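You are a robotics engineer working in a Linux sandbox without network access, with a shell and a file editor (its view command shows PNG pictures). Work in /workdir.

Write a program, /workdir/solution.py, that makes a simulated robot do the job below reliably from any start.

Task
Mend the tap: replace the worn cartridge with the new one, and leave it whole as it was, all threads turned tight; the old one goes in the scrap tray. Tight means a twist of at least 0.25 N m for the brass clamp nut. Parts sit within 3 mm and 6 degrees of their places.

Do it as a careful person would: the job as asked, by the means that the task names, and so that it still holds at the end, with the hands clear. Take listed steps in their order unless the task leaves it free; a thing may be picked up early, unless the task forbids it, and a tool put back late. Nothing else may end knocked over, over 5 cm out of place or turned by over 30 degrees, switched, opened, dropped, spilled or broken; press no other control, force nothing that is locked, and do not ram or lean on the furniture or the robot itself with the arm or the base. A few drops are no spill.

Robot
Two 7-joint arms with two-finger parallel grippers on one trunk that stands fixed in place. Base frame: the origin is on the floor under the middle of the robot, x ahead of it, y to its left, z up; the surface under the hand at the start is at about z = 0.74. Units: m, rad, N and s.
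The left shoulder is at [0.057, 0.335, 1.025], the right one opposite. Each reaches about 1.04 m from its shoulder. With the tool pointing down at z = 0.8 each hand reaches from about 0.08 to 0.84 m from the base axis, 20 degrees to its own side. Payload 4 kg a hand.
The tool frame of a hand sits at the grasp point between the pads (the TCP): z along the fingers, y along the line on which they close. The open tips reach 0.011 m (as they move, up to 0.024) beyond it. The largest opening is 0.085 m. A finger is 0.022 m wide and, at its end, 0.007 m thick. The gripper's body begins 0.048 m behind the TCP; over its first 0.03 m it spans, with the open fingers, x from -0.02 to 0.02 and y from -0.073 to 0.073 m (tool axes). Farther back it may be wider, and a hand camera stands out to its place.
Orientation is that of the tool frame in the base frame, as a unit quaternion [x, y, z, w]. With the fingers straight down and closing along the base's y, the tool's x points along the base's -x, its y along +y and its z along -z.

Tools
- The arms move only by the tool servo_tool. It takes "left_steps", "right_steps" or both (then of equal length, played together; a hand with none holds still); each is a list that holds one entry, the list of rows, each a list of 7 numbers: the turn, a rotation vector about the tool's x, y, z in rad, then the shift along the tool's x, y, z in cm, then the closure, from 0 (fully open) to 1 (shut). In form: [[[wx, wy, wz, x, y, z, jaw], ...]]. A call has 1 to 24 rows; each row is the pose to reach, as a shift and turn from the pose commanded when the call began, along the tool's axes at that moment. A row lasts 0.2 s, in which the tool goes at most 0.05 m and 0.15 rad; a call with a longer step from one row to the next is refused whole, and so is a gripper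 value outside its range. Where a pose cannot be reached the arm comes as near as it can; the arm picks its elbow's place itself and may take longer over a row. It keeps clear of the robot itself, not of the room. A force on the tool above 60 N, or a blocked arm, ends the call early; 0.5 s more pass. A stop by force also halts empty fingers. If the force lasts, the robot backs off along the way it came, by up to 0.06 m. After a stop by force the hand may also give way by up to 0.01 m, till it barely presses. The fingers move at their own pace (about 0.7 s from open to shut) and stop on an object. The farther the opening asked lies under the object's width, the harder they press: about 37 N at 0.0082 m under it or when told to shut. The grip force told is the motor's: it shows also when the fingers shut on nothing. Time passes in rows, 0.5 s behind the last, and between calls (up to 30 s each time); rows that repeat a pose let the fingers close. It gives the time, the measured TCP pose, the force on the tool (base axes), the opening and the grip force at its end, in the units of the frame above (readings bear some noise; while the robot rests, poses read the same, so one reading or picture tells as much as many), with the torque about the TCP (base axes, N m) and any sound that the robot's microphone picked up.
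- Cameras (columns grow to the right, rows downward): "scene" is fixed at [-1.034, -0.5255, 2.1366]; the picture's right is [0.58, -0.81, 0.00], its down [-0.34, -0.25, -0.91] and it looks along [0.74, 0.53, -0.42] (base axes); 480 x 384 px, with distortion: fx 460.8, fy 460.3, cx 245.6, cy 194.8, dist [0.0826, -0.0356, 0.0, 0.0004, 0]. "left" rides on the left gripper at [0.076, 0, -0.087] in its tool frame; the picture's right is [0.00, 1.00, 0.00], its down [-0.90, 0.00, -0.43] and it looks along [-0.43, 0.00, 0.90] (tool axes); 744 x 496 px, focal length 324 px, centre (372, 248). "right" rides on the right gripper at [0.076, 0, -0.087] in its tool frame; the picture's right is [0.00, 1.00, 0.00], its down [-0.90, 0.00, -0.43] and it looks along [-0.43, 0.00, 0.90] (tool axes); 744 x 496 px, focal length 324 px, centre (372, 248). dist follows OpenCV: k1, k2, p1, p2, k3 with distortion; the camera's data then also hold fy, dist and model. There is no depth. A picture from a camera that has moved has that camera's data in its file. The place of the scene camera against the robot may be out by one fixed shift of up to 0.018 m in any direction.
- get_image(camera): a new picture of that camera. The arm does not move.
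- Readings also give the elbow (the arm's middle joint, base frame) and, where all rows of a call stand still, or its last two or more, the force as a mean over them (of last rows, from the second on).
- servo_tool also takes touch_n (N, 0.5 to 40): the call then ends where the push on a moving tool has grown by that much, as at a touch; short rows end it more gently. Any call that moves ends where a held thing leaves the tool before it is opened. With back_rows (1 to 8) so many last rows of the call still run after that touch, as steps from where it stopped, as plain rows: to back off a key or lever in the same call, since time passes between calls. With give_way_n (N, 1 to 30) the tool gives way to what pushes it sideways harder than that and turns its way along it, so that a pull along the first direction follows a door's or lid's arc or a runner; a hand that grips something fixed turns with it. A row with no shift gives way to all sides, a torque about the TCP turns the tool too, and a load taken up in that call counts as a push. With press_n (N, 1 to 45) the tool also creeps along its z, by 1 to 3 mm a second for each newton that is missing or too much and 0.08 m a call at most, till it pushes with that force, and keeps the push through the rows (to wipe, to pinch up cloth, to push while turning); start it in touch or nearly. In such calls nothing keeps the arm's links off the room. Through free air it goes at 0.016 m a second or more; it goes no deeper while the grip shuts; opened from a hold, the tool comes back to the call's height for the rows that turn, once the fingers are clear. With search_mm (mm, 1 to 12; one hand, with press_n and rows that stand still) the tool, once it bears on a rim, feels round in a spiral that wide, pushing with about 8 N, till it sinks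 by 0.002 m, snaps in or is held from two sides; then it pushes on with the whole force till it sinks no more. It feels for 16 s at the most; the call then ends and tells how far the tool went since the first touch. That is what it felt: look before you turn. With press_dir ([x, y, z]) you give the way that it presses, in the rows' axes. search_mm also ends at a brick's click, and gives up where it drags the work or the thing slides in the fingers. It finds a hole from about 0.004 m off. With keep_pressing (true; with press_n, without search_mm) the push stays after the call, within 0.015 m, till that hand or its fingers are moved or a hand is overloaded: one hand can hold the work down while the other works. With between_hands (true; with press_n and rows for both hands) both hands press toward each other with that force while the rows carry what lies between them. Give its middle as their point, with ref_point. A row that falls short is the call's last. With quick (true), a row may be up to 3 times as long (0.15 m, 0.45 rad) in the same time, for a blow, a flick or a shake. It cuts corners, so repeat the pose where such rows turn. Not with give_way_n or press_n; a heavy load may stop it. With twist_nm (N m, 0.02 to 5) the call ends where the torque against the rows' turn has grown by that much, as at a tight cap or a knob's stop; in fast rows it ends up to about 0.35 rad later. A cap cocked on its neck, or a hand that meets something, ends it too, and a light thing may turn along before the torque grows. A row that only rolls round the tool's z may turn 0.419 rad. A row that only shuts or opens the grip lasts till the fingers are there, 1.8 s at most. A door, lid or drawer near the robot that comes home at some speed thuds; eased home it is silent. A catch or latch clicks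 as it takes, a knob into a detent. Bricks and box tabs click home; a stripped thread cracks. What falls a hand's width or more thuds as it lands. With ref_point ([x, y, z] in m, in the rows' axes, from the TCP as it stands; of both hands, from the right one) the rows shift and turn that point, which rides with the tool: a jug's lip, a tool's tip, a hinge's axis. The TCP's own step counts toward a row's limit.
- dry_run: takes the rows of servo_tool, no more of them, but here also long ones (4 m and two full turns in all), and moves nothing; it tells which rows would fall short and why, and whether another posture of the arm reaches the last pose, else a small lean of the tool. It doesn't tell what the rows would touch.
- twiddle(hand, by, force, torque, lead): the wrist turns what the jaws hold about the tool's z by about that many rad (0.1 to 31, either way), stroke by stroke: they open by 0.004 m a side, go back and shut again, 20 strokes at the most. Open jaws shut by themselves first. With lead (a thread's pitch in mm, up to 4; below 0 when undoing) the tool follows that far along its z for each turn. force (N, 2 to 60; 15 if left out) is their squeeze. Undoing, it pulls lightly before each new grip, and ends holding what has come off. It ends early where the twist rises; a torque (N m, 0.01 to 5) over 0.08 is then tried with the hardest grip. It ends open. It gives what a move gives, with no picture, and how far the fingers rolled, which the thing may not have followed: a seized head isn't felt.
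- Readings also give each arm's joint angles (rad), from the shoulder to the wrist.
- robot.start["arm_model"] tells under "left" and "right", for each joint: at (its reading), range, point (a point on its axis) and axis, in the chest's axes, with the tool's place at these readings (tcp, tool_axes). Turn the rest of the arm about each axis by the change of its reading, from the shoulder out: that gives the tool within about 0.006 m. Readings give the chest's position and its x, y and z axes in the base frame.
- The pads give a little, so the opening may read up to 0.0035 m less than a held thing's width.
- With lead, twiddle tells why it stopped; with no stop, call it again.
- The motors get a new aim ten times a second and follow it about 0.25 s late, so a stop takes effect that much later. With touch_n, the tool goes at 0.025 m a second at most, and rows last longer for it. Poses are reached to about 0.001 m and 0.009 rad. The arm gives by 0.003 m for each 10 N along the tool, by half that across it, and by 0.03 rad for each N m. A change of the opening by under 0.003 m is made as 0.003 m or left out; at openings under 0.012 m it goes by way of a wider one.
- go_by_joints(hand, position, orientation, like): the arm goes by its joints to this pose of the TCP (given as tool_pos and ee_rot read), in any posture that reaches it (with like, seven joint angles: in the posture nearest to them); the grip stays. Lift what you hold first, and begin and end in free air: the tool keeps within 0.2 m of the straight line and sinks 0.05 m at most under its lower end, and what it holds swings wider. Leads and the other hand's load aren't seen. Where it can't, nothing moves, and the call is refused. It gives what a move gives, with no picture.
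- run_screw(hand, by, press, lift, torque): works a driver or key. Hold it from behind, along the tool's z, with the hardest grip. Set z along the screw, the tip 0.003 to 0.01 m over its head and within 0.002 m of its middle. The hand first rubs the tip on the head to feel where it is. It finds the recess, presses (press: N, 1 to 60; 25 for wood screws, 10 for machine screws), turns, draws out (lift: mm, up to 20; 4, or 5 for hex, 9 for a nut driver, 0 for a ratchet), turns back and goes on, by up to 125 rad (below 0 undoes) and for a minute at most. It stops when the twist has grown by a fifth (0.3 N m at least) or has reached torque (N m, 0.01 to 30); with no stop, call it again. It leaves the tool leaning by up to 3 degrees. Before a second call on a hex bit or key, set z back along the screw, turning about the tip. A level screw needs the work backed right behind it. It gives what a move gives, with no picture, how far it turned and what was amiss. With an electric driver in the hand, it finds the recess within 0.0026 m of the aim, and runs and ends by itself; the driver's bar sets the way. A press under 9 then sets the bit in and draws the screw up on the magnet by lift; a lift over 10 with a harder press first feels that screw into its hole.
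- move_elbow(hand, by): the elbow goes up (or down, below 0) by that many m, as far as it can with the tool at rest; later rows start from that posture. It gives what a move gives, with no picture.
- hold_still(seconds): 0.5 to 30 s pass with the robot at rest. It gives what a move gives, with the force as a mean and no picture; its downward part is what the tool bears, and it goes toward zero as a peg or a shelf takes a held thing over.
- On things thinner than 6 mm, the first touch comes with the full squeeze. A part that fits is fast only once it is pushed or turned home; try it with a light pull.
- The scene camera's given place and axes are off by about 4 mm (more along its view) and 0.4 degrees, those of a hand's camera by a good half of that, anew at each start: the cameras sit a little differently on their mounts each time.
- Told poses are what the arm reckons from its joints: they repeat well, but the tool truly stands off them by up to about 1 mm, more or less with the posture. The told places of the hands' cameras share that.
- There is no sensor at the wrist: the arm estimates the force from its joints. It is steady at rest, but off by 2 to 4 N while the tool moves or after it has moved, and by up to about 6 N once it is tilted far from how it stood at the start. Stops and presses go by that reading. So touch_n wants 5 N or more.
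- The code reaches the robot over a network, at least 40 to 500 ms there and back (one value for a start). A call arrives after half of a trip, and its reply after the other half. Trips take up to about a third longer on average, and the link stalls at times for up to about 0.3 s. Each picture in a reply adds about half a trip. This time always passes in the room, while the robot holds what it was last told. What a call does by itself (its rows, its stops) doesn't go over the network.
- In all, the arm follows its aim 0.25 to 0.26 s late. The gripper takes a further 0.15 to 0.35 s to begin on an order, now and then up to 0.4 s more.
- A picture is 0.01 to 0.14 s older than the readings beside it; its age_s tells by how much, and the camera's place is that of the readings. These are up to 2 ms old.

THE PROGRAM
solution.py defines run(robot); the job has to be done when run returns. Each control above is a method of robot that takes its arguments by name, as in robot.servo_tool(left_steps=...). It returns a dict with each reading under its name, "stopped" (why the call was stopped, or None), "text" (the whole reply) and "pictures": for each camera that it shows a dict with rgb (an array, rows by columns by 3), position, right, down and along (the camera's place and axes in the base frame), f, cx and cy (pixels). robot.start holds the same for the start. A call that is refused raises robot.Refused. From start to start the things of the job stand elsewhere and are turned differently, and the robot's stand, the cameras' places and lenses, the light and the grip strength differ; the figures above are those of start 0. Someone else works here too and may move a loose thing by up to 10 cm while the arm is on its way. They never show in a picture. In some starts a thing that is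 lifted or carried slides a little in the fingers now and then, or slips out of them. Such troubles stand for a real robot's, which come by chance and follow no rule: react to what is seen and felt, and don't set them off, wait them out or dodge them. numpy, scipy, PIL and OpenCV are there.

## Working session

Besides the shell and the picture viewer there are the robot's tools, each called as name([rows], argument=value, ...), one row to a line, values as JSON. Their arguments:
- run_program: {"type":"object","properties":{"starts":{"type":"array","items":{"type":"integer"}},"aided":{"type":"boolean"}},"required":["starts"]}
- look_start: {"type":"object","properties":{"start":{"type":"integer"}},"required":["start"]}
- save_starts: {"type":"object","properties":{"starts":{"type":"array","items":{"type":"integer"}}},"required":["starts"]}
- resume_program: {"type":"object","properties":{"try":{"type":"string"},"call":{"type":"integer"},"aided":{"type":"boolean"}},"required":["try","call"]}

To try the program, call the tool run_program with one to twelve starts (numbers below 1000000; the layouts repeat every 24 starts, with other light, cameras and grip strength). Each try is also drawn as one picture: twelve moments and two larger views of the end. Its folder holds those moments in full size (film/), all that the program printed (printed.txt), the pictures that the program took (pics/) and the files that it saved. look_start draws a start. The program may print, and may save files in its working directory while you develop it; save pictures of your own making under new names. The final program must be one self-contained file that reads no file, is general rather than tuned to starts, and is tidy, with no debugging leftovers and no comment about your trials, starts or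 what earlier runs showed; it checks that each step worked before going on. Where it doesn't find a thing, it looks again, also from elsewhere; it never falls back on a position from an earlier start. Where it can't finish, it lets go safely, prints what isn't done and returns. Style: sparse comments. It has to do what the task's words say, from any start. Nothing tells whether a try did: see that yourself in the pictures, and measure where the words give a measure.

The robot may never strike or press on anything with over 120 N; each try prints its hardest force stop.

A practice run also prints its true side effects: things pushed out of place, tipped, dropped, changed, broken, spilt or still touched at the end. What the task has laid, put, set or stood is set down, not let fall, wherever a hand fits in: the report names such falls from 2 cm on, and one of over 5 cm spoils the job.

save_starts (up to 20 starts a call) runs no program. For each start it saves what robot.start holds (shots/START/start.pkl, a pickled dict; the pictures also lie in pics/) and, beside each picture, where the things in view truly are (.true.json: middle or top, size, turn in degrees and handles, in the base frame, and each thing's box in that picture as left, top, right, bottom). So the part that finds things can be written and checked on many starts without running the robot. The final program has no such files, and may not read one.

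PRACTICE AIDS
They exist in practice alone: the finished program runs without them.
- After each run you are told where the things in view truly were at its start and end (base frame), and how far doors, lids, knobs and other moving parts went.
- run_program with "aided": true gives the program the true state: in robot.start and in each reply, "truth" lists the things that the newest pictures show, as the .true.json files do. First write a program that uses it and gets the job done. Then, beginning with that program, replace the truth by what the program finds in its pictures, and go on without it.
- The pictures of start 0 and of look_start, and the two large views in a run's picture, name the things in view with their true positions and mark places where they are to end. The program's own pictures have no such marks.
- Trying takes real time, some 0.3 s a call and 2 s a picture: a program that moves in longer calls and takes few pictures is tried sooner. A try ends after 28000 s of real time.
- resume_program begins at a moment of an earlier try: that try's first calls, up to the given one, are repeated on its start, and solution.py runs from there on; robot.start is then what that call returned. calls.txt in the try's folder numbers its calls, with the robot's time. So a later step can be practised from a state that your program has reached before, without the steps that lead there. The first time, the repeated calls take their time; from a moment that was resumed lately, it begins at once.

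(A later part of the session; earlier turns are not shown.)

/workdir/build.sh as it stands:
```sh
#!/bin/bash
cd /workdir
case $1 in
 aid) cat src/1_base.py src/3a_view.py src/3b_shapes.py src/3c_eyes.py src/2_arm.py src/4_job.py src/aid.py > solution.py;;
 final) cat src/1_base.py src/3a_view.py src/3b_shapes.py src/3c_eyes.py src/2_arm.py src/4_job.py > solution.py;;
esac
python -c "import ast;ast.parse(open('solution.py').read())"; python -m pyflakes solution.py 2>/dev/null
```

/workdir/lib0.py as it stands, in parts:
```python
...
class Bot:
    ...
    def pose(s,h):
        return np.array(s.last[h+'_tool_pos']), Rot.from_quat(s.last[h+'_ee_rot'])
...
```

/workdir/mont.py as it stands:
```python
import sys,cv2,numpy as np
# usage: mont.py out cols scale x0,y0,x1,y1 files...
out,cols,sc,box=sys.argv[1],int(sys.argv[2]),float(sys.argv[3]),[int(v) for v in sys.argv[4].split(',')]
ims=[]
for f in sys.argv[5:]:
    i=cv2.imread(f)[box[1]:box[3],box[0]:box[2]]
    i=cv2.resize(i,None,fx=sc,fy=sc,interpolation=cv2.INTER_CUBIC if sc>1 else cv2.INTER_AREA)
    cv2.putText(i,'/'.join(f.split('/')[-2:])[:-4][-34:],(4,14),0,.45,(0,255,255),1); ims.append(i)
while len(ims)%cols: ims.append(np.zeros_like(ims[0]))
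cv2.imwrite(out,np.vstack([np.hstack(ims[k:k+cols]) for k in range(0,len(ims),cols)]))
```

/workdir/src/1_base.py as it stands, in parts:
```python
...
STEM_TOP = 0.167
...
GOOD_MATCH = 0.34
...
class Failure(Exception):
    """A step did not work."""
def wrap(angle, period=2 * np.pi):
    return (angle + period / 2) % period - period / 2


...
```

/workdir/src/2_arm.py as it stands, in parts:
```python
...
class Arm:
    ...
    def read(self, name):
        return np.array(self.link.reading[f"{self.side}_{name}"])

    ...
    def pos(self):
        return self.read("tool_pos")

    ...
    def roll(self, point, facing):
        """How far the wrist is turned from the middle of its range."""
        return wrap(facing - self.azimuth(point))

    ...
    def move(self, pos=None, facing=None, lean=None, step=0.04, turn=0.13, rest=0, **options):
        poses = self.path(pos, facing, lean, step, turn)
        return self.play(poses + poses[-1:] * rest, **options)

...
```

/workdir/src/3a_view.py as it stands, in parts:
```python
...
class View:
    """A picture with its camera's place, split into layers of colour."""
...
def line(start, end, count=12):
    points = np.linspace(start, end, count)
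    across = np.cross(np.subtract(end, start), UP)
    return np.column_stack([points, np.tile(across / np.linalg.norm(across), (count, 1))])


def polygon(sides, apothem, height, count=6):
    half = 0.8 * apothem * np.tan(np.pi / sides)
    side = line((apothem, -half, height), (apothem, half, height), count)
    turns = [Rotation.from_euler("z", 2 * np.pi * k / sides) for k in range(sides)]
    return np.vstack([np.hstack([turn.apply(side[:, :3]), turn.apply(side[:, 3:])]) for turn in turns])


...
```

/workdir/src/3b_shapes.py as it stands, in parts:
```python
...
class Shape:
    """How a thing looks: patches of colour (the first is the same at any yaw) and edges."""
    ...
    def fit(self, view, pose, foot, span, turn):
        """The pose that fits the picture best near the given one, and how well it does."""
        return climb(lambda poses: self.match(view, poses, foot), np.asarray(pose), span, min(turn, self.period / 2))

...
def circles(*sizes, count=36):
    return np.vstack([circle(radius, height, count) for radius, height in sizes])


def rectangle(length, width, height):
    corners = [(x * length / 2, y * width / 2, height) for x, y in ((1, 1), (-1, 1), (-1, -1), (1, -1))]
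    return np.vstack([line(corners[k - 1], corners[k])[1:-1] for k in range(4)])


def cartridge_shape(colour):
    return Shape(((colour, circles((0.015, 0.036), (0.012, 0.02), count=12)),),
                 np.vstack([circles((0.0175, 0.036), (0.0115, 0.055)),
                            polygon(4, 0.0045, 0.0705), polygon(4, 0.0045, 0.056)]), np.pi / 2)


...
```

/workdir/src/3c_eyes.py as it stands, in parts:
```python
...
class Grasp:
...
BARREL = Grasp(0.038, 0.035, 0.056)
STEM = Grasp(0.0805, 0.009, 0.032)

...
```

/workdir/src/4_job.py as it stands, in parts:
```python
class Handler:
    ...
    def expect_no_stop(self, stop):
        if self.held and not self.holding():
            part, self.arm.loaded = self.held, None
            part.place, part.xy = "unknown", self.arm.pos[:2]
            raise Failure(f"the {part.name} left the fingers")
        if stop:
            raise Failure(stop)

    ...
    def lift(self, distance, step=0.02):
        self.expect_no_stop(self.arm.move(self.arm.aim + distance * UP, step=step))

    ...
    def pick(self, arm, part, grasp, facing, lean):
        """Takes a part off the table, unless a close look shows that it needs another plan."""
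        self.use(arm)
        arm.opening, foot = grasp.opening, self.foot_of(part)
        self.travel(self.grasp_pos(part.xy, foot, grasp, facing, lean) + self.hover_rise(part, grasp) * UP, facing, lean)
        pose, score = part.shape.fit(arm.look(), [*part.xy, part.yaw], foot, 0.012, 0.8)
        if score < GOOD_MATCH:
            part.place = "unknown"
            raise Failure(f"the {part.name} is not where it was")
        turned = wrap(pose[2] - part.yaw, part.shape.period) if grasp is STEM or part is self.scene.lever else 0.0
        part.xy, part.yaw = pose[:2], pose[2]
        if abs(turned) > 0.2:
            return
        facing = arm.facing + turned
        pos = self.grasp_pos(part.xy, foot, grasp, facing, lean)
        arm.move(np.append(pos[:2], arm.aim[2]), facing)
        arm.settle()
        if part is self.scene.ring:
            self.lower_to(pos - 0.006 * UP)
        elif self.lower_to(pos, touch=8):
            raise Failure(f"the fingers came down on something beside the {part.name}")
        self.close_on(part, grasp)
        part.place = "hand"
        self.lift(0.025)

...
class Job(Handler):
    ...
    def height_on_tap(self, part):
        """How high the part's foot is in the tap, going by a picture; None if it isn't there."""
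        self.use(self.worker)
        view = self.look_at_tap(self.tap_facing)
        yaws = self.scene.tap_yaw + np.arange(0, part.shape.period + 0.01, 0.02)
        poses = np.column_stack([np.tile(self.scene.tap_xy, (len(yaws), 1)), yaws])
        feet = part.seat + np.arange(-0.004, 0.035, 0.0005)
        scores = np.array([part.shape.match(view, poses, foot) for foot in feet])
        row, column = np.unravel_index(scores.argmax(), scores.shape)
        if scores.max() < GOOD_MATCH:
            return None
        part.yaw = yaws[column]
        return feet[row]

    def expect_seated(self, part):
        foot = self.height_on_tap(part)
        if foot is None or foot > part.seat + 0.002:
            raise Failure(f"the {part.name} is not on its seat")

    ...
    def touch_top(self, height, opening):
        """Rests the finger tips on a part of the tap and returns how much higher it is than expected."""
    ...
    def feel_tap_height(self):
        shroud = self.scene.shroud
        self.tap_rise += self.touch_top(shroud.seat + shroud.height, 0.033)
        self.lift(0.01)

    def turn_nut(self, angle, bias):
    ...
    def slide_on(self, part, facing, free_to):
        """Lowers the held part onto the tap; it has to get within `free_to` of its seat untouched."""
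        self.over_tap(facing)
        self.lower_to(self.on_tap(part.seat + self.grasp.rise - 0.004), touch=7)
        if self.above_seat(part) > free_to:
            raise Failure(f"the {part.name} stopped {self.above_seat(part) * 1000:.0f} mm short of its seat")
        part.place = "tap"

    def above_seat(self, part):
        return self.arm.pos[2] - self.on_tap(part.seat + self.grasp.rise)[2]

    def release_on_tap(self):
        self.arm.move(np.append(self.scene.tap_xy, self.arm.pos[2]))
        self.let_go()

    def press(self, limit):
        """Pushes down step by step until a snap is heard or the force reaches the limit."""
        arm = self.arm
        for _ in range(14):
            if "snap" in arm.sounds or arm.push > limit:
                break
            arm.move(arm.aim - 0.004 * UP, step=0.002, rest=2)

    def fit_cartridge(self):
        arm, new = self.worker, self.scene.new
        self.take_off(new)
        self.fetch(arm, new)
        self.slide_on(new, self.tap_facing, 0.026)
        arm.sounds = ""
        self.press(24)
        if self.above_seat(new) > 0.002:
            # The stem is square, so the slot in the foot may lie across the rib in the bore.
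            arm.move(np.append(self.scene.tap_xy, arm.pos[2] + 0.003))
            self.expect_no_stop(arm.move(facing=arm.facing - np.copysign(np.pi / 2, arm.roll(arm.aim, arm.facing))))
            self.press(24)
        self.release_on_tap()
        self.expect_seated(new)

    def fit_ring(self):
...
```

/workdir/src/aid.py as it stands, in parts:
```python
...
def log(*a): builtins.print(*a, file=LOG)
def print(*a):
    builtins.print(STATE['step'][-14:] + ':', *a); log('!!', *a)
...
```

```bash
cd /workdir; sec(){ awk -v a="$2" -v b="$3" '$0~"^== "a{p=1} $0~"^== "b{if(p)exit} p' runs/$1/log.txt | grep -v -E "sight .* s0.00|keep_elbow_up" | cut -c1-175; }; sec 038_start5 "fit the new" "fit the ring"; sec 038_start8 "fit the new" "fit the ring" | tail -32
```

```text
== fit the new cartridge
299 tridge/fetch/pick/travel l 614.5 30.1 850.5 f0.016 F 0 1 2 T0.11 w32.4 g0 e0.1 j0.1,1.2,-0.6  
   pic p17 pick 
   fit new cartridge [615.1  30.8] 88.1 s0.38 |new cart 615 31 z740 y174 t0
301 fit_cartridge/fetch/pick l 615.4 30.2 850.0 f-0.032 F -0 1 0 T0.06 w32.4 g0 e0.1 j0.1,1.2,-0.5  
303 fetch/pick/lower_to l 615.0 30.5 819.8 f-0.032 F -1 0 1 T0.1 w32.4 g0 e0.1 j0.1,1.1,-0.5  
304 ick/close_on/set_opening l 615.0 30.6 819.9 f-0.032 F -0 0 2 T0.09 w12.0 g39 e0.1 j0.1,1.1,-0.5  
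305 fetch/pick/lift l 615.4 30.3 845.3 f-0.032 F -0 0 -0 T-0.12 w12.0 g39 e0.1 j0.1,1.2,-0.5  |new cart 615 30 z765 y178 t0
308 _on/over/over_tap/travel l 644.9 197.9 961.7 f-0.010 F -0 -1 -0 T0.31 w12.0 g39 e0.1 j0.1,1.4,-0.3  |new cart 644 198 z882 y180 t0
309 over/over_tap/settle l 644.8 199.1 961.7 f-0.008 F 1 1 -0 T0.21 w12.0 g39 e0.1 j0.1,1.4,-0.3  |new cart 644 199 z881 y180 t1
   pic p18 over over
312 tridge/slide_on/lower_to l 645.3 199.2 935.1 f-0.008 F 0 0 1 T0.3 w12.0 g39 e0.1 j0.1,1.3,-0.3 TOUCH |new cart 645 199 z855 y180 t1
314 go/fit_cartridge/press l 645.2 199.2 935.1 f-0.008 F -1 0 6 T0.26 w12.0 g39 e0.1 j0.1,1.3,-0.3  |new cart 645 199 z855 y180 t1
316 go/fit_cartridge/press l 645.3 199.2 934.7 f-0.008 F -3 1 11 T0.27 w12.0 g39 e0.1 j0.1,1.3,-0.3  |new cart 645 199 z854 y180 t1
317 go/fit_cartridge/press l 645.6 199.2 931.4 f-0.008 F -3 2 13 T0.23 w12.0 g39 e0.1 j0.1,1.3,-0.3  |new cart 645 199 z851 y180 t1
319 go/fit_cartridge/press l 645.8 199.0 930.1 f-0.008 F -4 1 16 T0.18 w12.0 g38 e0.1 j0.1,1.3,-0.3  |new cart 645 199 z850 y180 t1
321 go/fit_cartridge/press l 646.0 199.2 929.0 f-0.008 F -5 1 20 T0.16 w12.0 g39 e0.1 j0.1,1.3,-0.3  |new cart 646 199 z849 y180 t1
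323 go/fit_cartridge/press l 646.0 199.3 925.0 f-0.006 F -4 3 20 T0.15 w12.0 g39 e0.1 j0.1,1.3,-0.3  |new cart 646 200 z845 y180 t1
325 go/fit_cartridge/press l 646.1 199.4 920.1 f-0.006 F -4 2 19 T0.14 w12.0 g40 e0.1 j0.1,1.3,-0.3  |new cart 646 200 z840 y180 t1
326 go/fit_cartridge/press l 646.4 199.5 916.9 f-0.006 F -3 2 21 T0.07 w12.0 g39 e0.1 j0.1,1.3,-0.3  |new cart 646 200 z837 y180 t1
328 go/fit_cartridge/press l 646.3 199.5 916.9 f-0.006 F -5 2 27 T0.15 w12.0 g39 e0.1 j0.1,1.3,-0.3  |new cart 646 200 z837 y180 t1
329 cartridge/release_on_tap l 646.3 199.5 916.9 f-0.006 F 3 -0 1 T0.13 w12.0 g38 e0.1 j0.1,1.3,-0.3  |new cart 646 200 z837 y180 t1
331 n_tap/let_go/set_opening l 645.4 198.8 916.7 f-0.006 F -1 0 2 T0.05 w31.9 g0 e0.1 j0.1,1.3,-0.3  
333 n_tap/look_at_tap/travel l 645.1 199.2 955.6 f-0.006 F 1 1 0 T0.21 w85.2 g0 e0.1 j0.1,1.4,-0.3  
   pic p19 look_at_tap 
   height new cartridge 1.5 s0.37 357.8 |new cart 646 200 z837 y180 t1
   pic p20 look_down_on 
   sight shroud True s0.56 [541.  14.]  |chrome s 542 16 z740 y-90 t0
   sight nut True s0.63 [509. 134.]  |ass clam 509 137 z740 y-144 t0
393 ift/park/set_down/travel l 466.9 -70.8 819.1 f-0.534 F -0 2 1 T0.04 w34.3 g49 e0.1 j-0.1,0.5,-0.2  |new cart 469 -72 z780 y180 t0
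396 park/set_down/lower_to l 467.5 -71.3 779.3 f-0.534 F -2 2 1 T0.07 w34.3 g49 e0.1 j-0.1,0.4,-0.2 TOUCH |new cart 469 -72 z740 y180 t0
398 _down/let_go/set_opening l 467.6 -71.4 779.3 f-0.534 F -1 2 1 T0.08 w56.1 g0 e0.1 j-0.1,0.4,-0.2  
399 park/set_down/lift l 467.7 -71.4 850.0 f-0.534 F -0 2 -1 T-0.25 w56.1 g0 e0.1 j-0.1,0.5,-0.2  
402 tridge/fetch/pick/travel l 470.0 -72.9 851.0 f0.000 F 1 2 -1 T-0.15 w32.0 g0 e0.2 j-0.2,1.1,-0.6  
   pic p21 pick 
   fit new cartridge [470.  -73.5] 181.3 s0.41 |new cart 469 -72 z740 y180 t0
403 fit_cartridge/fetch/pick l 469.7 -73.9 850.2 f0.022 F 1 3 0 T0.03 w32.0 g0 e0.2 j-0.2,1.1,-0.6  
405 fetch/pick/lower_to l 469.6 -73.8 819.9 f0.020 F 0 2 1 T0.04 w32.0 g0 e0.2 j-0.2,1.0,-0.6  
406 ick/close_on/set_opening l 469.6 -73.8 820.4 f0.020 F 0 2 1 T0.03 w11.9 g49 e0.2 j-0.2,1.0,-0.6  
408 fetch/pick/lift l 470.2 -74.0 845.8 f0.020 F -0 3 -2 T-0.12 w11.9 g48 e0.2 j-0.2,1.1,-0.6  |new cart 470 -73 z765 y-179 t1
411 _on/over/over_tap/travel l 695.5 98.5 961.6 f0.004 F -1 2 -1 T-0.05 w11.9 g48 e0.2 j-0.2,1.7,-0.3  |new cart 695 99 z881 y-180 t1
   pic p22 over over
414 tridge/slide_on/lower_to l 695.7 98.4 934.6 f0.004 F 0 2 -1 T0.14 w11.9 g49 e0.2 j-0.2,1.6,-0.3 TOUCH |new cart 695 99 z854 y-180 t1
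416 go/fit_cartridge/press l 695.7 98.4 934.6 f0.004 F -1 2 5 T0.13 w11.9 g49 e0.2 j-0.2,1.6,-0.3  |new cart 695 99 z854 y-180 t1
417 go/fit_cartridge/press l 695.7 98.5 934.1 f0.004 F -2 3 8 T0.07 w11.9 g49 e0.2 j-0.2,1.6,-0.3  |new cart 695 99 z854 y-180 t1
419 go/fit_cartridge/press l 696.2 98.9 930.4 f0.004 F -2 2 10 T0.12 w11.9 g49 e0.2 j-0.2,1.6,-0.3  |new cart 695 99 z850 y-180 t1
421 go/fit_cartridge/press l 696.2 99.0 930.4 f0.004 F -3 2 15 T0.1 w11.9 g49 e0.2 j-0.2,1.6,-0.3  |new cart 695 99 z850 y-180 t1
422 go/fit_cartridge/press l 696.1 99.0 926.0 f0.004 F -3 2 15 T0.08 w11.9 g49 e0.2 j-0.2,1.6,-0.3  |new cart 696 99 z846 y-180 t1
424 go/fit_cartridge/press l 696.0 98.9 922.7 f0.004 F -2 2 15 T0.0 w11.9 g49 e0.2 j-0.2,1.6,-0.3  |new cart 696 99 z842 y-180 t1
426 go/fit_cartridge/press l 696.4 98.6 918.2 f0.004 F -3 3 15 T0.22 w11.9 g49 e0.2 j-0.2,1.5,-0.3  |new cart 696 99 z838 y-180 t1
428 go/fit_cartridge/press l 696.2 98.8 917.1 f0.004 F -2 4 19 T0.15 w11.9 g49 e0.2 j-0.2,1.5,-0.3  |new cart 696 99 z837 y-180 t1
429 go/fit_cartridge/press l 696.2 98.8 917.1 f0.004 F -3 5 22 T0.17 w11.9 g48 e0.2 j-0.2,1.5,-0.3  |new cart 696 99 z837 y-180 t1
431 go/fit_cartridge/press l 696.1 98.8 917.1 f0.004 F -5 5 27 T0.19 w11.9 g48 e0.2 j-0.2,1.5,-0.3  |new cart 696 99 z837 y-180 t1
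432 cartridge/release_on_tap l 696.2 98.8 917.1 f0.004 F 3 2 -0 T0.17 w11.9 g49 e0.2 j-0.2,1.5,-0.3  |new cart 696 99 z837 y-180 t1
433 n_tap/let_go/set_opening l 695.1 99.2 918.1 f0.004 F 0 1 0 T0.06 w31.7 g0 e0.2 j-0.2,1.5,-0.3  
435 n_tap/look_at_tap/travel l 695.8 98.8 957.1 f0.006 F 0 0 -0 T-0.15 w84.8 g0 e0.2 j-0.2,1.7,-0.3  
   pic p23 look_at_tap 
   height new cartridge 1.0 s0.45 271.4 |new cart 696 99 z837 y-180 t0
```

```bash
cd /workdir
cat > sec.sh <<'E'
#!/bin/bash
# sec.sh run from to
awk -v a="$2" -v b="$3" '$0~"^== "b{if(p)exit} $0~"^== "a{p=1} p' runs/$1/log.txt | grep -v -E "sight .* s0.00|keep_elbow_up" | sed -E 's/ e[0-9.]+ j[-0-9.,]+//' | cut -c1-165
E
chmod +x sec.sh; ./sec.sh 038_start4 "fit the ring" "zzz" | head -30; echo; grep -n -E "\*\*|!!|^==" runs/038_start6/log.txt | cut -c1-170 | head -60; grep -E "\*\*" runs/038_start{0,1,2,4,5,7,8}/log.txt | cut -c5-190
```

```text
== fit the ring
308 t_ring/fetch/pick/travel l 405.5 89.0 792.8 f-0.624 F 1 -1 0 T-0.07 w45.1 g0  
   pic p21 pick 
   fit ring [406.  87.] 248.1 s0.60 |d thrust 407 88 z740 y-112 t0
309 fit_ring/fetch/pick l 407.0 87.4 792.1 f-0.624 F 1 -0 1 T0.01 w45.1 g0  
310 fetch/pick/settle l 405.6 86.8 792.3 f-0.624 F 2 -0 0 T-0.01 w45.1 g0  
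312 fetch/pick/lower_to l 405.8 86.8 761.8 f-0.624 F -0 -0 2 T-0.04 w45.1 g0 TOUCH 
313 ick/close_on/set_opening l 405.5 86.4 762.6 f-0.624 F -0 -1 2 T-0.15 w37.8 g1  
314 ick/close_on/set_opening l 405.8 86.4 763.0 f-0.618 F 1 -1 4 T-0.14 w33.9 g37  
315 fetch/pick/lift l 405.7 87.1 786.7 f-0.620 F -0 -0 -1 T-0.04 w33.9 g37  |d thrust 406 87 z764 y-111 t0
   ** slid red thrust ring [ 0.3 -0.1 20.7] 0 -75 -> [ -4.2  61.1 175.2] 135 -125
318 _on/over/over_tap/travel l 644.0 100.8 944.9 f-0.002 F 0 0 -1 T0.15 w25.3 g0 the held thing left the tool;  heard: thud |d thrust 639 39 z752 y-125 t135
!! retry: the ring left the fingers
   ** changed |d thrust 639 39 z752 y-125 t135 -> |d thrust 644 36 z748 y-75 t180
320 recover/set_opening l 643.9 100.7 944.9 f-0.002 F 0 0 -0 T0.11 w45.1 g0  
322 recover/lift l 644.4 100.6 994.8 f-0.004 F -1 -1 0 T-0.02 w45.1 g0  
322 n_tap/look_at_tap/travel l 643.5 99.8 954.7 f-0.004 F 1 -1 0 T-0.03 w85.1 g0  
   pic p22 look_at_tap 
   height ring None s0.00 248.1 |d thrust 644 36 z748 y-75 t180
   pic p23 locate 
   sight ring True s0.60 [642.  35.] JUMP |d thrust 644 36 z748 y-75 t180
== fit the ring
!! retry: the ring is out of reach
325 recover/lift l 644.0 99.4 1005.7 f-0.002 F 1 -0 -1 T-0.15 w85.1 g0  
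== fit the ring
!! retry: the ring is out of reach
== fit the ring
!! retry: the ring is out of reach
== fit the ring
!! retry: the ring is out of reach

1:== find the tap, the tray and the new cartridge
12:== measure the tap
25:== take off the lever
43:== feel the tap's height
47:== take off the shroud
66:== unscrew the nut
118:   ** slid brass clamp nut [-0.   0.4 12. ] 0 -140 -> [ 0.2  0.5 12.4] 0 -144
129:== take off the ring
149:== put the worn cartridge in the tray
175:== fit the new cartridge
205:!! retry: the new cartridge left the fingers
210:== fit the new cartridge
235:== fit the ring
246:   ** slid red thrust ring [-0.8  0.2 22.1] 0 -99 -> [-0.5  0.2 21.7] 8 -101
248:!! retry: the ring stopped 8 mm short of its seat
257:   ** slid red thrust ring [-0.4  0.2 20.8] 8 -101 -> [-0.4 -0.2 21.1] 1 -102
261:== fit the ring
278:== screw on the nut and tighten it
287:!! retry: the nut left the fingers
292:== screw on the nut and tighten it
300:   ** slid brass clamp nut [ 0.6 -0.6 10.9] 0 -146 -> [ 1.  -0.1 13.5] 1 -147
372:!! twist 1.1166666666666667
376:!! retry: the nut is not on its seat
378:== screw on the nut and tighten it
489:!! retry: the nut did not come loose
492:== screw on the nut and tighten it
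603:!! retry: the nut did not come loose
606:== screw on the nut and tighten it
717:!! retry: the nut did not come loose
720:== screw on the nut and tighten it
831:!! retry: the nut did not come loose
832:!! Could not screw on the nut and tighten it: the nut did not come loose.
833:!! Not done: screw on the nut and tighten it; fit the shroud; fit the lever; withdraw the hand.
834:!! retry: the nut is still in the hand
/038_start2/log.txt:   ** slid chrome shroud [-0.4 -0.7 15.7] 0 65 -> [-0.2 -1.1 15.9] 0 61
/038_start2/log.txt:   ** slid brass clamp nut [ 1.1 -0.7 10.9] 0 10 -> [ 1.8 -0.8 15.2] 0 12
/038_start2/log.txt:   ** slid chrome shroud [ 0.9 -1.3 12.9] 0 35 -> [ 0.8 -0.9  8. ] 0 34
/038_start4/log.txt:   ** slid red thrust ring [ 0.3 -0.1 20.7] 0 -75 -> [ -4.2  61.1 175.2] 135 -125
/038_start4/log.txt:   ** changed |d thrust 639 39 z752 y-125 t135 -> |d thrust 644 36 z748 y-75 t180
```

```bash
cd /workdir && python mont.py v/a.png 3 2.2 272,130,472,330 runs/038_start5/p17.png runs/038_start5/p19.png runs/038_start8/p21.png runs/038_start8/p23.png runs/035_start8/p24.png runs/035_start8/p13.png
```

```text
(no output)
```

View /workdir/v/a.png

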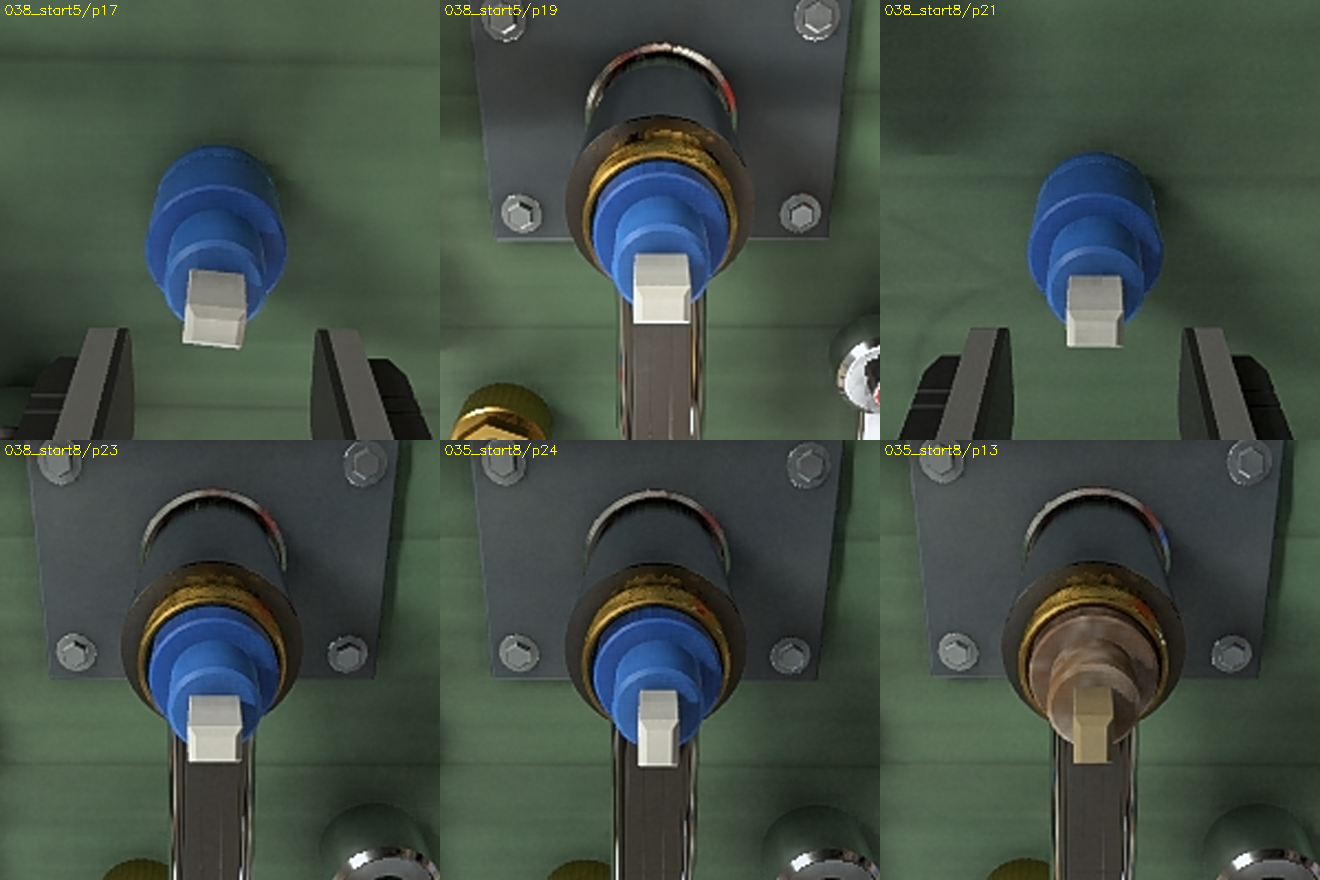

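```bash
cd /workdir && f(){ sed -n $2 runs/$1/log.txt | grep -v -E "sight .* s0.00|keep_elbow_up" | sed -E 's/ e[0-9.]+ j[-0-9.,]+//' | cut -c1-185; echo; }; f 038_start6 198,222p; f 038_start6 240,260p; f 038_start6 279,306p; f 038_start6 368,392p; grep -B3 -A2 -E "\*\* slid" runs/038_start2/log.txt | sed -E 's/ e[0-9.]+ j[-0-9.,]+//' | cut -c1-165
```

```text
322 tridge/fetch/pick/travel l 670.5 103.6 850.5 f-0.845 F -1 2 0 T-0.03 w31.7 g0  
   pic p20 pick 
   fit new cartridge [670.  103.7] 131.0 s0.37 |new cart 671 103 z740 y135 t0
323 fit_cartridge/fetch/pick l 670.4 103.7 850.4 f-0.856 F -1 2 0 T-0.1 w31.7 g0  
325 fetch/pick/lower_to l 669.4 103.6 820.1 f-0.856 F 0 1 1 T-0.03 w31.7 g0  
327 ick/close_on/set_opening l 669.4 103.7 820.3 f-0.856 F 0 1 1 T-0.02 w11.9 g51  
328 fetch/pick/lift l 670.1 103.7 845.4 f-0.856 F 0 1 1 T-0.19 w0.0 g41 the held thing left the tool;  |new cart 669 98 z738 y130 t0
!! retry: the new cartridge left the fingers
330 recover/set_opening l 670.1 103.7 845.4 f-0.856 F 0 1 1 T-0.2 w32.0 g0  
332 recover/lift l 670.2 103.7 895.4 f-0.856 F 1 2 -0 T-0.21 w32.0 g0  
   pic p21 locate 
   sight new cartridge True s0.44 [668.  98.]  |new cart 669 98 z740 y130 t0
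== fit the new cartridge
335 tridge/fetch/pick/travel l 667.5 97.7 850.4 f-0.747 F -1 1 2 T0.04 w32.0 g0  
   pic p22 pick 
   fit new cartridge [668.5  98.1] 131.5 s0.39 |new cart 669 98 z740 y130 t0
336 fit_cartridge/fetch/pick l 668.3 98.2 850.3 f-0.849 F -0 2 1 T-0.12 w32.0 g0  
338 fetch/pick/lower_to l 668.6 98.1 820.6 f-0.849 F -0 1 1 T-0.09 w32.0 g0  
340 ick/close_on/set_opening l 668.7 98.1 820.4 f-0.849 F -0 1 1 T-0.09 w11.9 g51  
341 fetch/pick/lift l 668.7 98.0 844.9 f-0.849 F -1 2 0 T-0.2 w11.9 g51  |new cart 669 98 z764 y131 t0
344 _on/over/over_tap/travel l 644.4 250.3 963.2 f0.002 F 0 0 1 T-0.08 w11.9 g51  |new cart 645 251 z883 y180 t0
   pic p23 over over
347 tridge/slide_on/lower_to l 644.5 250.3 935.0 f0.002 F 0 1 -0 T-0.13 w11.9 g51 TOUCH |new cart 645 250 z854 y180 t0
349 go/fit_cartridge/press l 644.5 250.3 935.0 f0.002 F -2 1 5 T-0.16 w11.9 g51  |new cart 645 250 z854 y180 t0
351 go/fit_cartridge/press l 644.5 250.3 935.0 f0.002 F -3 1 10 T-0.15 w11.9 g50  |new cart 645 250 z854 y180 t0

376 fetch/pick/lower_to l 423.4 336.2 762.4 f0.008 F -1 2 2 T0.03 w45.2 g0 TOUCH 
377 ick/close_on/set_opening l 423.6 335.5 763.3 f0.008 F -1 0 4 T-0.21 w37.6 g1  
379 ick/close_on/set_opening l 423.7 335.6 763.7 f0.008 F -1 1 4 T-0.3 w34.7 g50  
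380 fetch/pick/lift l 423.4 336.0 787.4 f0.008 F -1 0 1 T-0.26 w34.7 g50  |d thrust 423 336 z764 y-99 t0
384 _on/over/over_tap/travel l 643.8 250.3 947.1 f0.008 F 0 1 1 T-0.05 w34.7 g49  |d thrust 643 250 z923 y-99 t0
   pic p26 over over
   ** slid red thrust ring [-0.8  0.2 22.1] 0 -99 -> [-0.5  0.2 21.7] 8 -101
387 t_ring/slide_on/lower_to l 645.4 250.3 900.7 f-0.002 F 4 2 0 T-0.08 w34.3 g49 TOUCH |d thrust 645 250 z874 y-101 t8
!! retry: the ring stopped 8 mm short of its seat
389 recover/lift l 644.1 250.4 952.1 f-0.002 F 0 0 -0 T-0.01 w34.3 g49  |d thrust 644 250 z926 y-101 t8
392 park/look_down_on/travel l 421.6 343.5 887.1 f-0.132 F -1 1 1 T-0.2 w34.3 g49  |d thrust 422 344 z861 y-109 t8
   pic p27 look_down_on 
   sight shroud True s0.37 [534. 329.]  |chrome s 535 328 z740 y-89 t0
   sight nut True s0.55 [453. 232.]  |ass clam 454 232 z740 y-152 t0
395 ver/park/set_down/travel l 423.4 343.2 801.8 f-0.132 F -0 1 0 T-0.24 w34.3 g49  |d thrust 423 343 z776 y-109 t8
   ** slid red thrust ring [-0.4  0.2 20.8] 8 -101 -> [-0.4 -0.2 21.1] 1 -102
397 park/set_down/lower_to l 422.3 342.7 764.1 f-0.142 F -1 2 0 T-0.05 w34.3 g48 TOUCH |d thrust 422 343 z740 y-110 t1
399 _down/let_go/set_opening l 421.7 343.8 764.9 f-0.142 F -1 2 0 T-0.12 w45.2 g0  
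401 park/set_down/lift l 421.5 343.8 795.4 f-0.142 F 0 2 -1 T-0.24 w45.2 g0  

425 it_nut/fetch/pick/travel l 452.6 231.0 803.6 f-0.243 F -1 0 2 T-0.04 w68.3 g0  
   pic p31 pick 
   fit nut [453.7 232.3] 58.9 s0.54 |ass clam 454 232 z740 y-152 t0
426 fit_nut/fetch/pick l 454.0 231.4 804.1 f-0.241 F -0 0 2 T0.03 w68.3 g0  
427 fetch/pick/settle l 453.7 231.6 804.0 f-0.251 F -1 0 2 T0.04 w68.3 g0  
430 fetch/pick/lower_to l 452.8 232.2 765.3 f-0.251 F 0 1 0 T-0.13 w68.3 g0  
431 ick/close_on/set_opening l 452.9 232.1 765.5 f-0.251 F 0 1 1 T-0.12 w48.5 g51  
433 fetch/pick/lift l 454.4 231.3 792.4 f-0.249 F 0 2 1 T-0.11 w34.3 g0 the held thing left the tool;  |ass clam 464 229 z740 y-160 t0
!! retry: the nut left the fingers
435 recover/set_opening l 454.2 231.3 792.2 f-0.251 F 1 2 1 T0.01 w68.3 g0  
437 recover/lift l 454.0 231.0 842.5 f-0.249 F -1 1 2 T-0.26 w68.3 g0  
   pic p32 locate 
   sight nut True s0.51 [462. 228.]  |ass clam 464 229 z740 y-160 t0
== screw on the nut and tighten it
439 it_nut/fetch/pick/travel l 462.0 228.0 803.5 f-0.249 F -0 2 1 T-0.12 w68.3 g0  
   pic p33 pick 
   fit nut [463.4 228.5] 112.7 s0.54 |ass clam 464 229 z740 y-160 t0
441 fit_nut/fetch/pick l 463.3 229.0 803.8 f-0.249 F -0 2 0 T-0.16 w68.3 g0  
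443 fetch/pick/lower_to l 462.6 228.6 764.8 f-0.249 F -0 1 1 T0.02 w68.3 g0  
445 ick/close_on/set_opening l 462.6 228.5 765.2 f-0.251 F -0 1 1 T0.01 w47.5 g51  
446 fetch/pick/lift l 463.2 228.5 789.9 f-0.251 F -0 1 -1 T-0.16 w47.5 g51  |ass clam 464 229 z765 y-160 t0
   ** slid brass clamp nut [ 0.6 -0.6 10.9] 0 -146 -> [ 1.  -0.1 13.5] 1 -147
450 _on/over/over_tap/travel l 643.7 250.1 950.5 f1.165 F -0 1 0 T-0.13 w47.5 g51  |ass clam 644 251 z922 y-80 t1
   pic p34 over over
456 it_nut/slide_on/lower_to l 644.5 249.1 888.8 f1.168 F 1 0 1 T-0.07 w47.5 g51 TOUCH |ass clam 645 250 z860 y-80 t0
460 go/fit_nut/turn_nut l 644.7 251.5 888.3 f-1.446 F 1 2 5 T0.14 w47.5 g50  |ass clam 645 250 z860 y131 t0
461 go/fit_nut/regrip_nut l 644.7 251.5 888.3 f-1.446 F 2 2 1 T0.15 w47.5 g51  |ass clam 645 250 z860 y131 t0

586 go/fit_nut/tighten l 644.3 250.4 883.1 f-0.321 F 1 2 1 T0.15 w47.5 g50  |ass clam 645 250 z859 y14 t0
588 go/fit_nut/tighten l 642.8 251.1 883.5 f-0.397 F -3 3 3 T0.73 w47.5 g51  |ass clam 645 250 z859 y14 t0
589 t/tighten/release_on_tap l 643.0 251.1 883.4 f-0.403 F -3 4 2 T0.34 w47.9 g50  |ass clam 645 250 z859 y14 t0
591 n_tap/let_go/set_opening l 643.0 251.0 883.4 f-0.403 F -0 2 0 T-0.26 w68.0 g0  
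!! twist 1.1166666666666667
593 n_tap/look_at_tap/travel l 643.4 249.6 956.5 f0.004 F -1 -0 -0 T-0.29 w84.8 g0  
   pic p35 look_at_tap 
   height nut 3.5 s0.44 285.1 |ass clam 645 250 z859 y14 t0
!! retry: the nut is not on its seat
595 recover/lift l 644.0 250.2 1006.7 f0.002 F 0 2 1 T-0.24 w84.8 g0  
== screw on the nut and tighten it
597 n_tap/look_at_tap/travel l 643.6 250.3 956.3 f0.002 F 0 2 -0 T-0.05 w84.8 g0  
   pic p36 look_at_tap 
   height nut 3.5 s0.45 283.9 |ass clam 645 250 z859 y14 t0
601 tap/over/over_tap/travel l 644.0 250.4 933.3 f-1.518 F 0 2 1 T-0.04 w68.0 g0  
603 off/grip_on_tap/lower_to l 644.1 250.4 885.9 f-1.514 F -1 1 1 T-0.08 w68.0 g0  
605 tap/close_on/set_opening l 644.8 250.2 886.3 f-1.517 F 1 1 -0 T-0.07 w47.5 g50  
610 ull_off/unscrew/turn_nut l 644.9 250.4 890.1 f1.227 F 1 1 -2 T-0.66 w47.5 g50  |ass clam 645 250 z859 y14 t0
611 pull_off/unscrew/lift l 644.9 250.3 890.2 f1.233 F 3 0 -9 T-0.37 w47.5 g51  |ass clam 645 250 z859 y14 t0
612 l_off/unscrew/regrip_nut l 644.8 250.3 890.2 f1.234 F 2 -0 -1 T-0.23 w47.5 g51  |ass clam 645 250 z859 y14 t0
613 w/regrip_nut/set_opening l 644.0 250.7 890.3 f1.235 F -2 2 -1 T-0.21 w60.7 g0  
614 l_off/unscrew/regrip_nut l 643.7 250.5 886.7 f1.235 F -2 2 1 T-0.03 w60.7 g0  
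618 l_off/unscrew/regrip_nut l 643.5 251.2 886.4 f-1.513 F -0 -0 0 T-0.1 w60.7 g0  
622 nut/close_on/set_opening l 644.9 250.6 887.2 f-1.514 F 3 1 2 T-0.34 w47.5 g51  

80 off/grip_on_tap/lower_to r 551.1 -102.2 884.8 f0.441 F 2 0 2 T-0.03 w75.9 g0  
82 tap/close_on/set_opening r 551.1 -102.5 884.9 f0.442 F 2 -1 3 T-0.05 w54.0 g48  
86 go/take_off/pull_off r 551.1 -102.6 885.0 f0.442 F 1 -2 1 T-0.05 w54.0 g49  |chrome s 555 -100 z850 y90 t0
   ** slid chrome shroud [-0.4 -0.7 15.7] 0 65 -> [-0.2 -1.1 15.9] 0 61
88 pull_off/draw_out/lift r 551.1 -102.1 959.1 f0.443 F 1 1 1 T-0.16 w53.7 g49  heard: pop |chrome s 555 -99 z924 y86 t0
92 f/pull_off/keep_elbow_up r 551.0 -102.1 958.8 f0.441 F 2 1 2 T-0.15 w53.7 g49  |chrome s 555 -99 z924 y86 t0
--
   sight new cartridge True s0.38 [ 481. -130.]  |new cart 480 -125 z740 y8 t0
   sight scrap tray False s0.00 |scrap tr 490 88 z740 y122 t0
207 off/park/set_down/travel r 622.4 -336.1 804.9 f0.440 F 2 -1 1 T-0.02 w47.5 g49  |ass clam 623 -335 z779 y35 t0
   ** slid brass clamp nut [ 1.1 -0.7 10.9] 0 10 -> [ 1.8 -0.8 15.2] 0 12
210 park/set_down/lower_to r 621.8 -335.5 770.2 f0.440 F 1 0 1 T-0.1 w47.5 g49 TOUCH |ass clam 623 -334 z740 y37 t0
211 _down/let_go/set_opening r 621.8 -335.5 770.2 f0.440 F 1 0 1 T-0.1 w68.9 g0  
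--
471 fetch/pick/lower_to r 366.2 33.0 771.7 f0.874 F 0 1 1 T-0.03 w75.9 g0  
472 ick/close_on/set_opening r 366.0 33.1 772.7 f0.871 F 1 1 1 T-0.06 w53.2 g49  
473 fetch/pick/lift r 366.4 33.5 797.9 f0.871 F 2 0 -1 T-0.18 w53.2 g49  |chrome s 366 35 z765 y85 t0
   ** slid chrome shroud [ 0.9 -1.3 12.9] 0 35 -> [ 0.8 -0.9  8. ] 0 34
476 _on/over/over_tap/travel r 554.2 -100.9 955.0 f0.014 F -0 3 1 T-0.05 w52.9 g49  |chrome s 555 -100 z927 y35 t0
   pic p28 over over
```

```bash
cd /workdir && cat dev.py data.py && python - <<'E'
def sub(path, old, new, count=1):
    s=open(path).read()
    assert s.count(old)>=1, (path, old)
    open(path,'w').write(s.replace(old,new,count))
S='src/3b_shapes.py'
sub(S,'''def rectangle(length, width, height):
    corners = [(x * length / 2, y * width / 2, height) for x, y in ((1, 1), (-1, 1), (-1, -1), (1, -1))]
    return np.vstack([line(corners[k - 1], corners[k])[1:-1] for k in range(4)])''','''def rectangle(length, width, height):
    corners = [(x * length / 2, y * width / 2, height) for x, y in ((1, 1), (-1, 1), (-1, -1), (1, -1))]
    return np.vstack([line(corners[k - 1], corners[k])[1:-1] for k in range(4)])''')
E
cat > t_stem.py <<'E'
from dev import *
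import glob,pickle
def load(f):
    m=pickle.load(open(f,'rb')); p=dict(m['pic']); p['rgb']=cv2.imread(f[:-4]+'.png')[...,::-1].copy(); return m,p
items=[]
for f in sorted(glob.glob('runs/03[58]_start*/p*.pkl')):
    m,p=load(f)
    if m['held']: continue
    for nm,col in (('new cartridge','blue'),('worn cartridge','tan')):
        t=next((t for k,t in m['truth'].items() if nm in k),None)
        if t and np.linalg.norm(np.array(t['centre'][:2])-m['pos'][:2])<0.02 and t['tilt']<3 and (m['who']=='pick' or (m['who']=='look_at_tap' and ('worn' in m['step'] or 'new' in m['step']))):
            items.append((f,View(p,-Rotation.from_quat(m['quat']).apply(m['err'])),t,col,m['who']))
print(len(items))
for top,base,neck in ((0.073,0.056,0.055),(0.0725,0.056,0.056),(0.072,0.056,0.055),(0.0705,0.056,0.055)):
    out=[]
    for f,v,t,col,who in items:
        sh=Shape(((col, circles((0.015, 0.036), (0.012, 0.02), count=12)),), np.vstack([circles((0.0175, 0.036), (0.0115, neck)), rectangle(0.012,0.009,top), rectangle(0.012,0.009,base)]), np.pi)
        yaw=np.radians(t['yaw']-90)
        foot=t['foot_top_z'][0]-0.74
        r=[sh.fit(v,[*t['centre'][:2],yaw+k],foot,0.006,0.7) for k in (0,np.pi/2)]
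        out.append((r[0][1],r[1][1],np.degrees(wrap(r[0][0][2]-yaw,np.pi)),np.linalg.norm(r[0][0][:2]-t['centre'][:2])*1000,col=='tan'))
    o=np.array(out); n=o[:,4]==0
    print(top,neck,'new s',o[n,0].min().round(2),o[n,0].mean().round(2),'margin',(o[n,0]-o[n,1]).min().round(3),'yaw',np.abs(o[n,2]).max().round(1),np.abs(o[n,2]).mean().round(1),'xy',o[n,3].max().round(1),'| worn',o[~n,0].round(2))
E
python t_stem.py; grep -h "height worn" runs/038_*/log.txt | cut -c1-100
```

```text
import glob
from data import *
exec(''.join(open(f).read() for f in sorted(glob.glob('src/[13]*.py'))))
import pickle, glob, cv2, numpy as np, os
def load(path):
    m = pickle.load(open(path, 'rb')); m['pic'] = dict(m['pic'], rgb=cv2.imread(path[:-4] + '.png')[..., ::-1].copy()); m['path'] = path[5:-4]
    return m
def metas(pattern='runs/*/p[0-9]*.pkl', keep=lambda m: True):
    for p in sorted(glob.glob(pattern)):
        if keep(pickle.load(open(p, 'rb'))): yield load(p)
def truth(m, name): return next((t for k, t in m['truth'].items() if name in k), None)
def proj(p, P):
    d = np.asarray(P, float) - p['position']; z = d @ p['along']
    return np.stack([p['cx'] + p['f'] * (d @ p['right']) / z, p['cy'] + p['f'] * (d @ p['down']) / z], -1)
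45
0.073 0.055 new s 0.42 0.49 margin 0.027 yaw 6.2 1.9 xy 2.9 | worn [0.43 0.4  0.38 0.38 0.38 0.44 0.43 0.43 0.43 0.4  0.39 0.42 0.37]
0.0725 0.056 new s 0.43 0.49 margin 0.026 yaw 6.4 2.1 xy 2.7 | worn [0.43 0.41 0.38 0.38 0.38 0.44 0.43 0.43 0.42 0.4  0.39 0.42 0.37]
0.072 0.055 new s 0.43 0.49 margin 0.023 yaw 5.9 1.7 xy 2.5 | worn [0.44 0.42 0.38 0.39 0.39 0.45 0.44 0.43 0.43 0.41 0.39 0.43 0.37]
0.0705 0.055 new s 0.42 0.48 margin 0.008 yaw 7.4 2.3 xy 2.0 | worn [0.43 0.43 0.39 0.39 0.39 0.44 0.44 0.42 0.39 0.4  0.37 0.44 0.37]
   height worn cartridge None s0.34 90.0 |orn cart 646 150 z834 y-90 t2
   height worn cartridge -1.5 s0.35 326.4 |orn cart 646 150 z834 y-90 t2
   height worn cartridge -1.0 s0.35 342.4 |orn cart 646 150 z834 y-90 t2
   height worn cartridge 0.5 s0.39 341.1 |orn cart 645 200 z834 y-90 t1
   height worn cartridge 3.0 s0.41 102.1 |orn cart 555 -100 z834 y90 t0
   height worn cartridge -2.5 s0.40 270.0 |orn cart 645 100 z834 y-90 t0
   height worn cartridge -2.5 s0.39 278.7 |orn cart 645 200 z834 y-90 t0
   height worn cartridge -2.0 s0.37 287.4 |orn cart 645 250 z834 y-90 t0
   height worn cartridge -4.0 s0.35 358.7 |orn cart 695 250 z834 y-90 t0
   height worn cartridge -2.0 s0.42 353.9 |orn cart 695 99 z834 y-90 t1
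```

```bash
cd /workdir && cat > ed.py <<'E'
def sub(path, old, new, count=1):
    s=open(path).read()
    assert s.count(old)>=1, (path, old)
    open(path,'w').write(s.replace(old,new,count))
A='src/2_arm.py'; J='src/4_job.py'; B='src/1_base.py'; D='src/aid.py'; S='src/3b_shapes.py'; Y='src/3c_eyes.py'; V='src/3a_view.py'
E
python - <<'E'
from ed import *
sub(S,'''                            polygon(4, 0.0045, 0.0705), polygon(4, 0.0045, 0.056)]), np.pi / 2)''','''                            rectangle(0.012, 0.009, 0.072), rectangle(0.012, 0.009, 0.056)]), np.pi)''')
sub(Y,'STEM = Grasp(0.0805, 0.009, 0.032)','STEM = Grasp(0.0805, 0.0105, 0.032)')
sub(J,'''        turned = wrap(pose[2] - part.yaw, part.shape.period) if grasp is STEM or part is self.scene.lever else 0.0
''','''        turned = wrap(pose[2] - part.yaw, np.pi / 2 if grasp is STEM else 2 * np.pi)
        turned *= grasp is STEM or part is self.scene.lever
''')
sub(J,'''        if scores.max() < GOOD_MATCH:
            return None''','''        if scores.max() < 0.8 * GOOD_MATCH:
            return None''')
sub(J,'''        self.slide_on(new, self.tap_facing, 0.026)
        arm.sounds = ""
        self.press(24)
        if self.above_seat(new) > 0.002:
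            # The stem is square, so the slot in the foot may lie across the rib in the bore.
            arm.move(np.append(self.scene.tap_xy, arm.pos[2] + 0.003))
            self.expect_no_stop(arm.move(facing=arm.facing - np.copysign(np.pi / 2, arm.roll(arm.aim, arm.facing))))
            self.press(24)
        self.release_on_tap()
        self.expect_seated(new)
''','''        # The slot in the foot runs along the stem's long side and has to meet the rib in the bore.
        facing = self.tap_facing
        if arm.width > STEM.width:
            facing -= np.copysign(np.pi / 2, arm.roll(self.scene.tap_xy, facing))
        self.slide_on(new, facing, 0.03)
        arm.sounds = ""
        self.press(26)
        self.release_on_tap()
        self.touch_top(STEM_TOP, 0.0)
        self.press(26)
        self.lift(0.015)
        excess = self.touch_top(STEM_TOP, 0.0)
        print('stem', round(excess * 1000, 1))
        if abs(excess) > 0.002:
            raise Failure(f"the {new.name} is not on its seat")
        self.lift(0.015)
''')
sub(J,'''        shroud = self.scene.shroud
        self.tap_rise += self.touch_top(shroud.seat + shroud.height, 0.033)
        self.lift(0.01)
''','''        self.tap_rise += self.touch_top(STEM_TOP, 0.0)
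        print('rise', round(self.tap_rise * 1000, 1))
        self.lift(0.015)
''')
E
./build.sh aid
```

```text
(no output)
```

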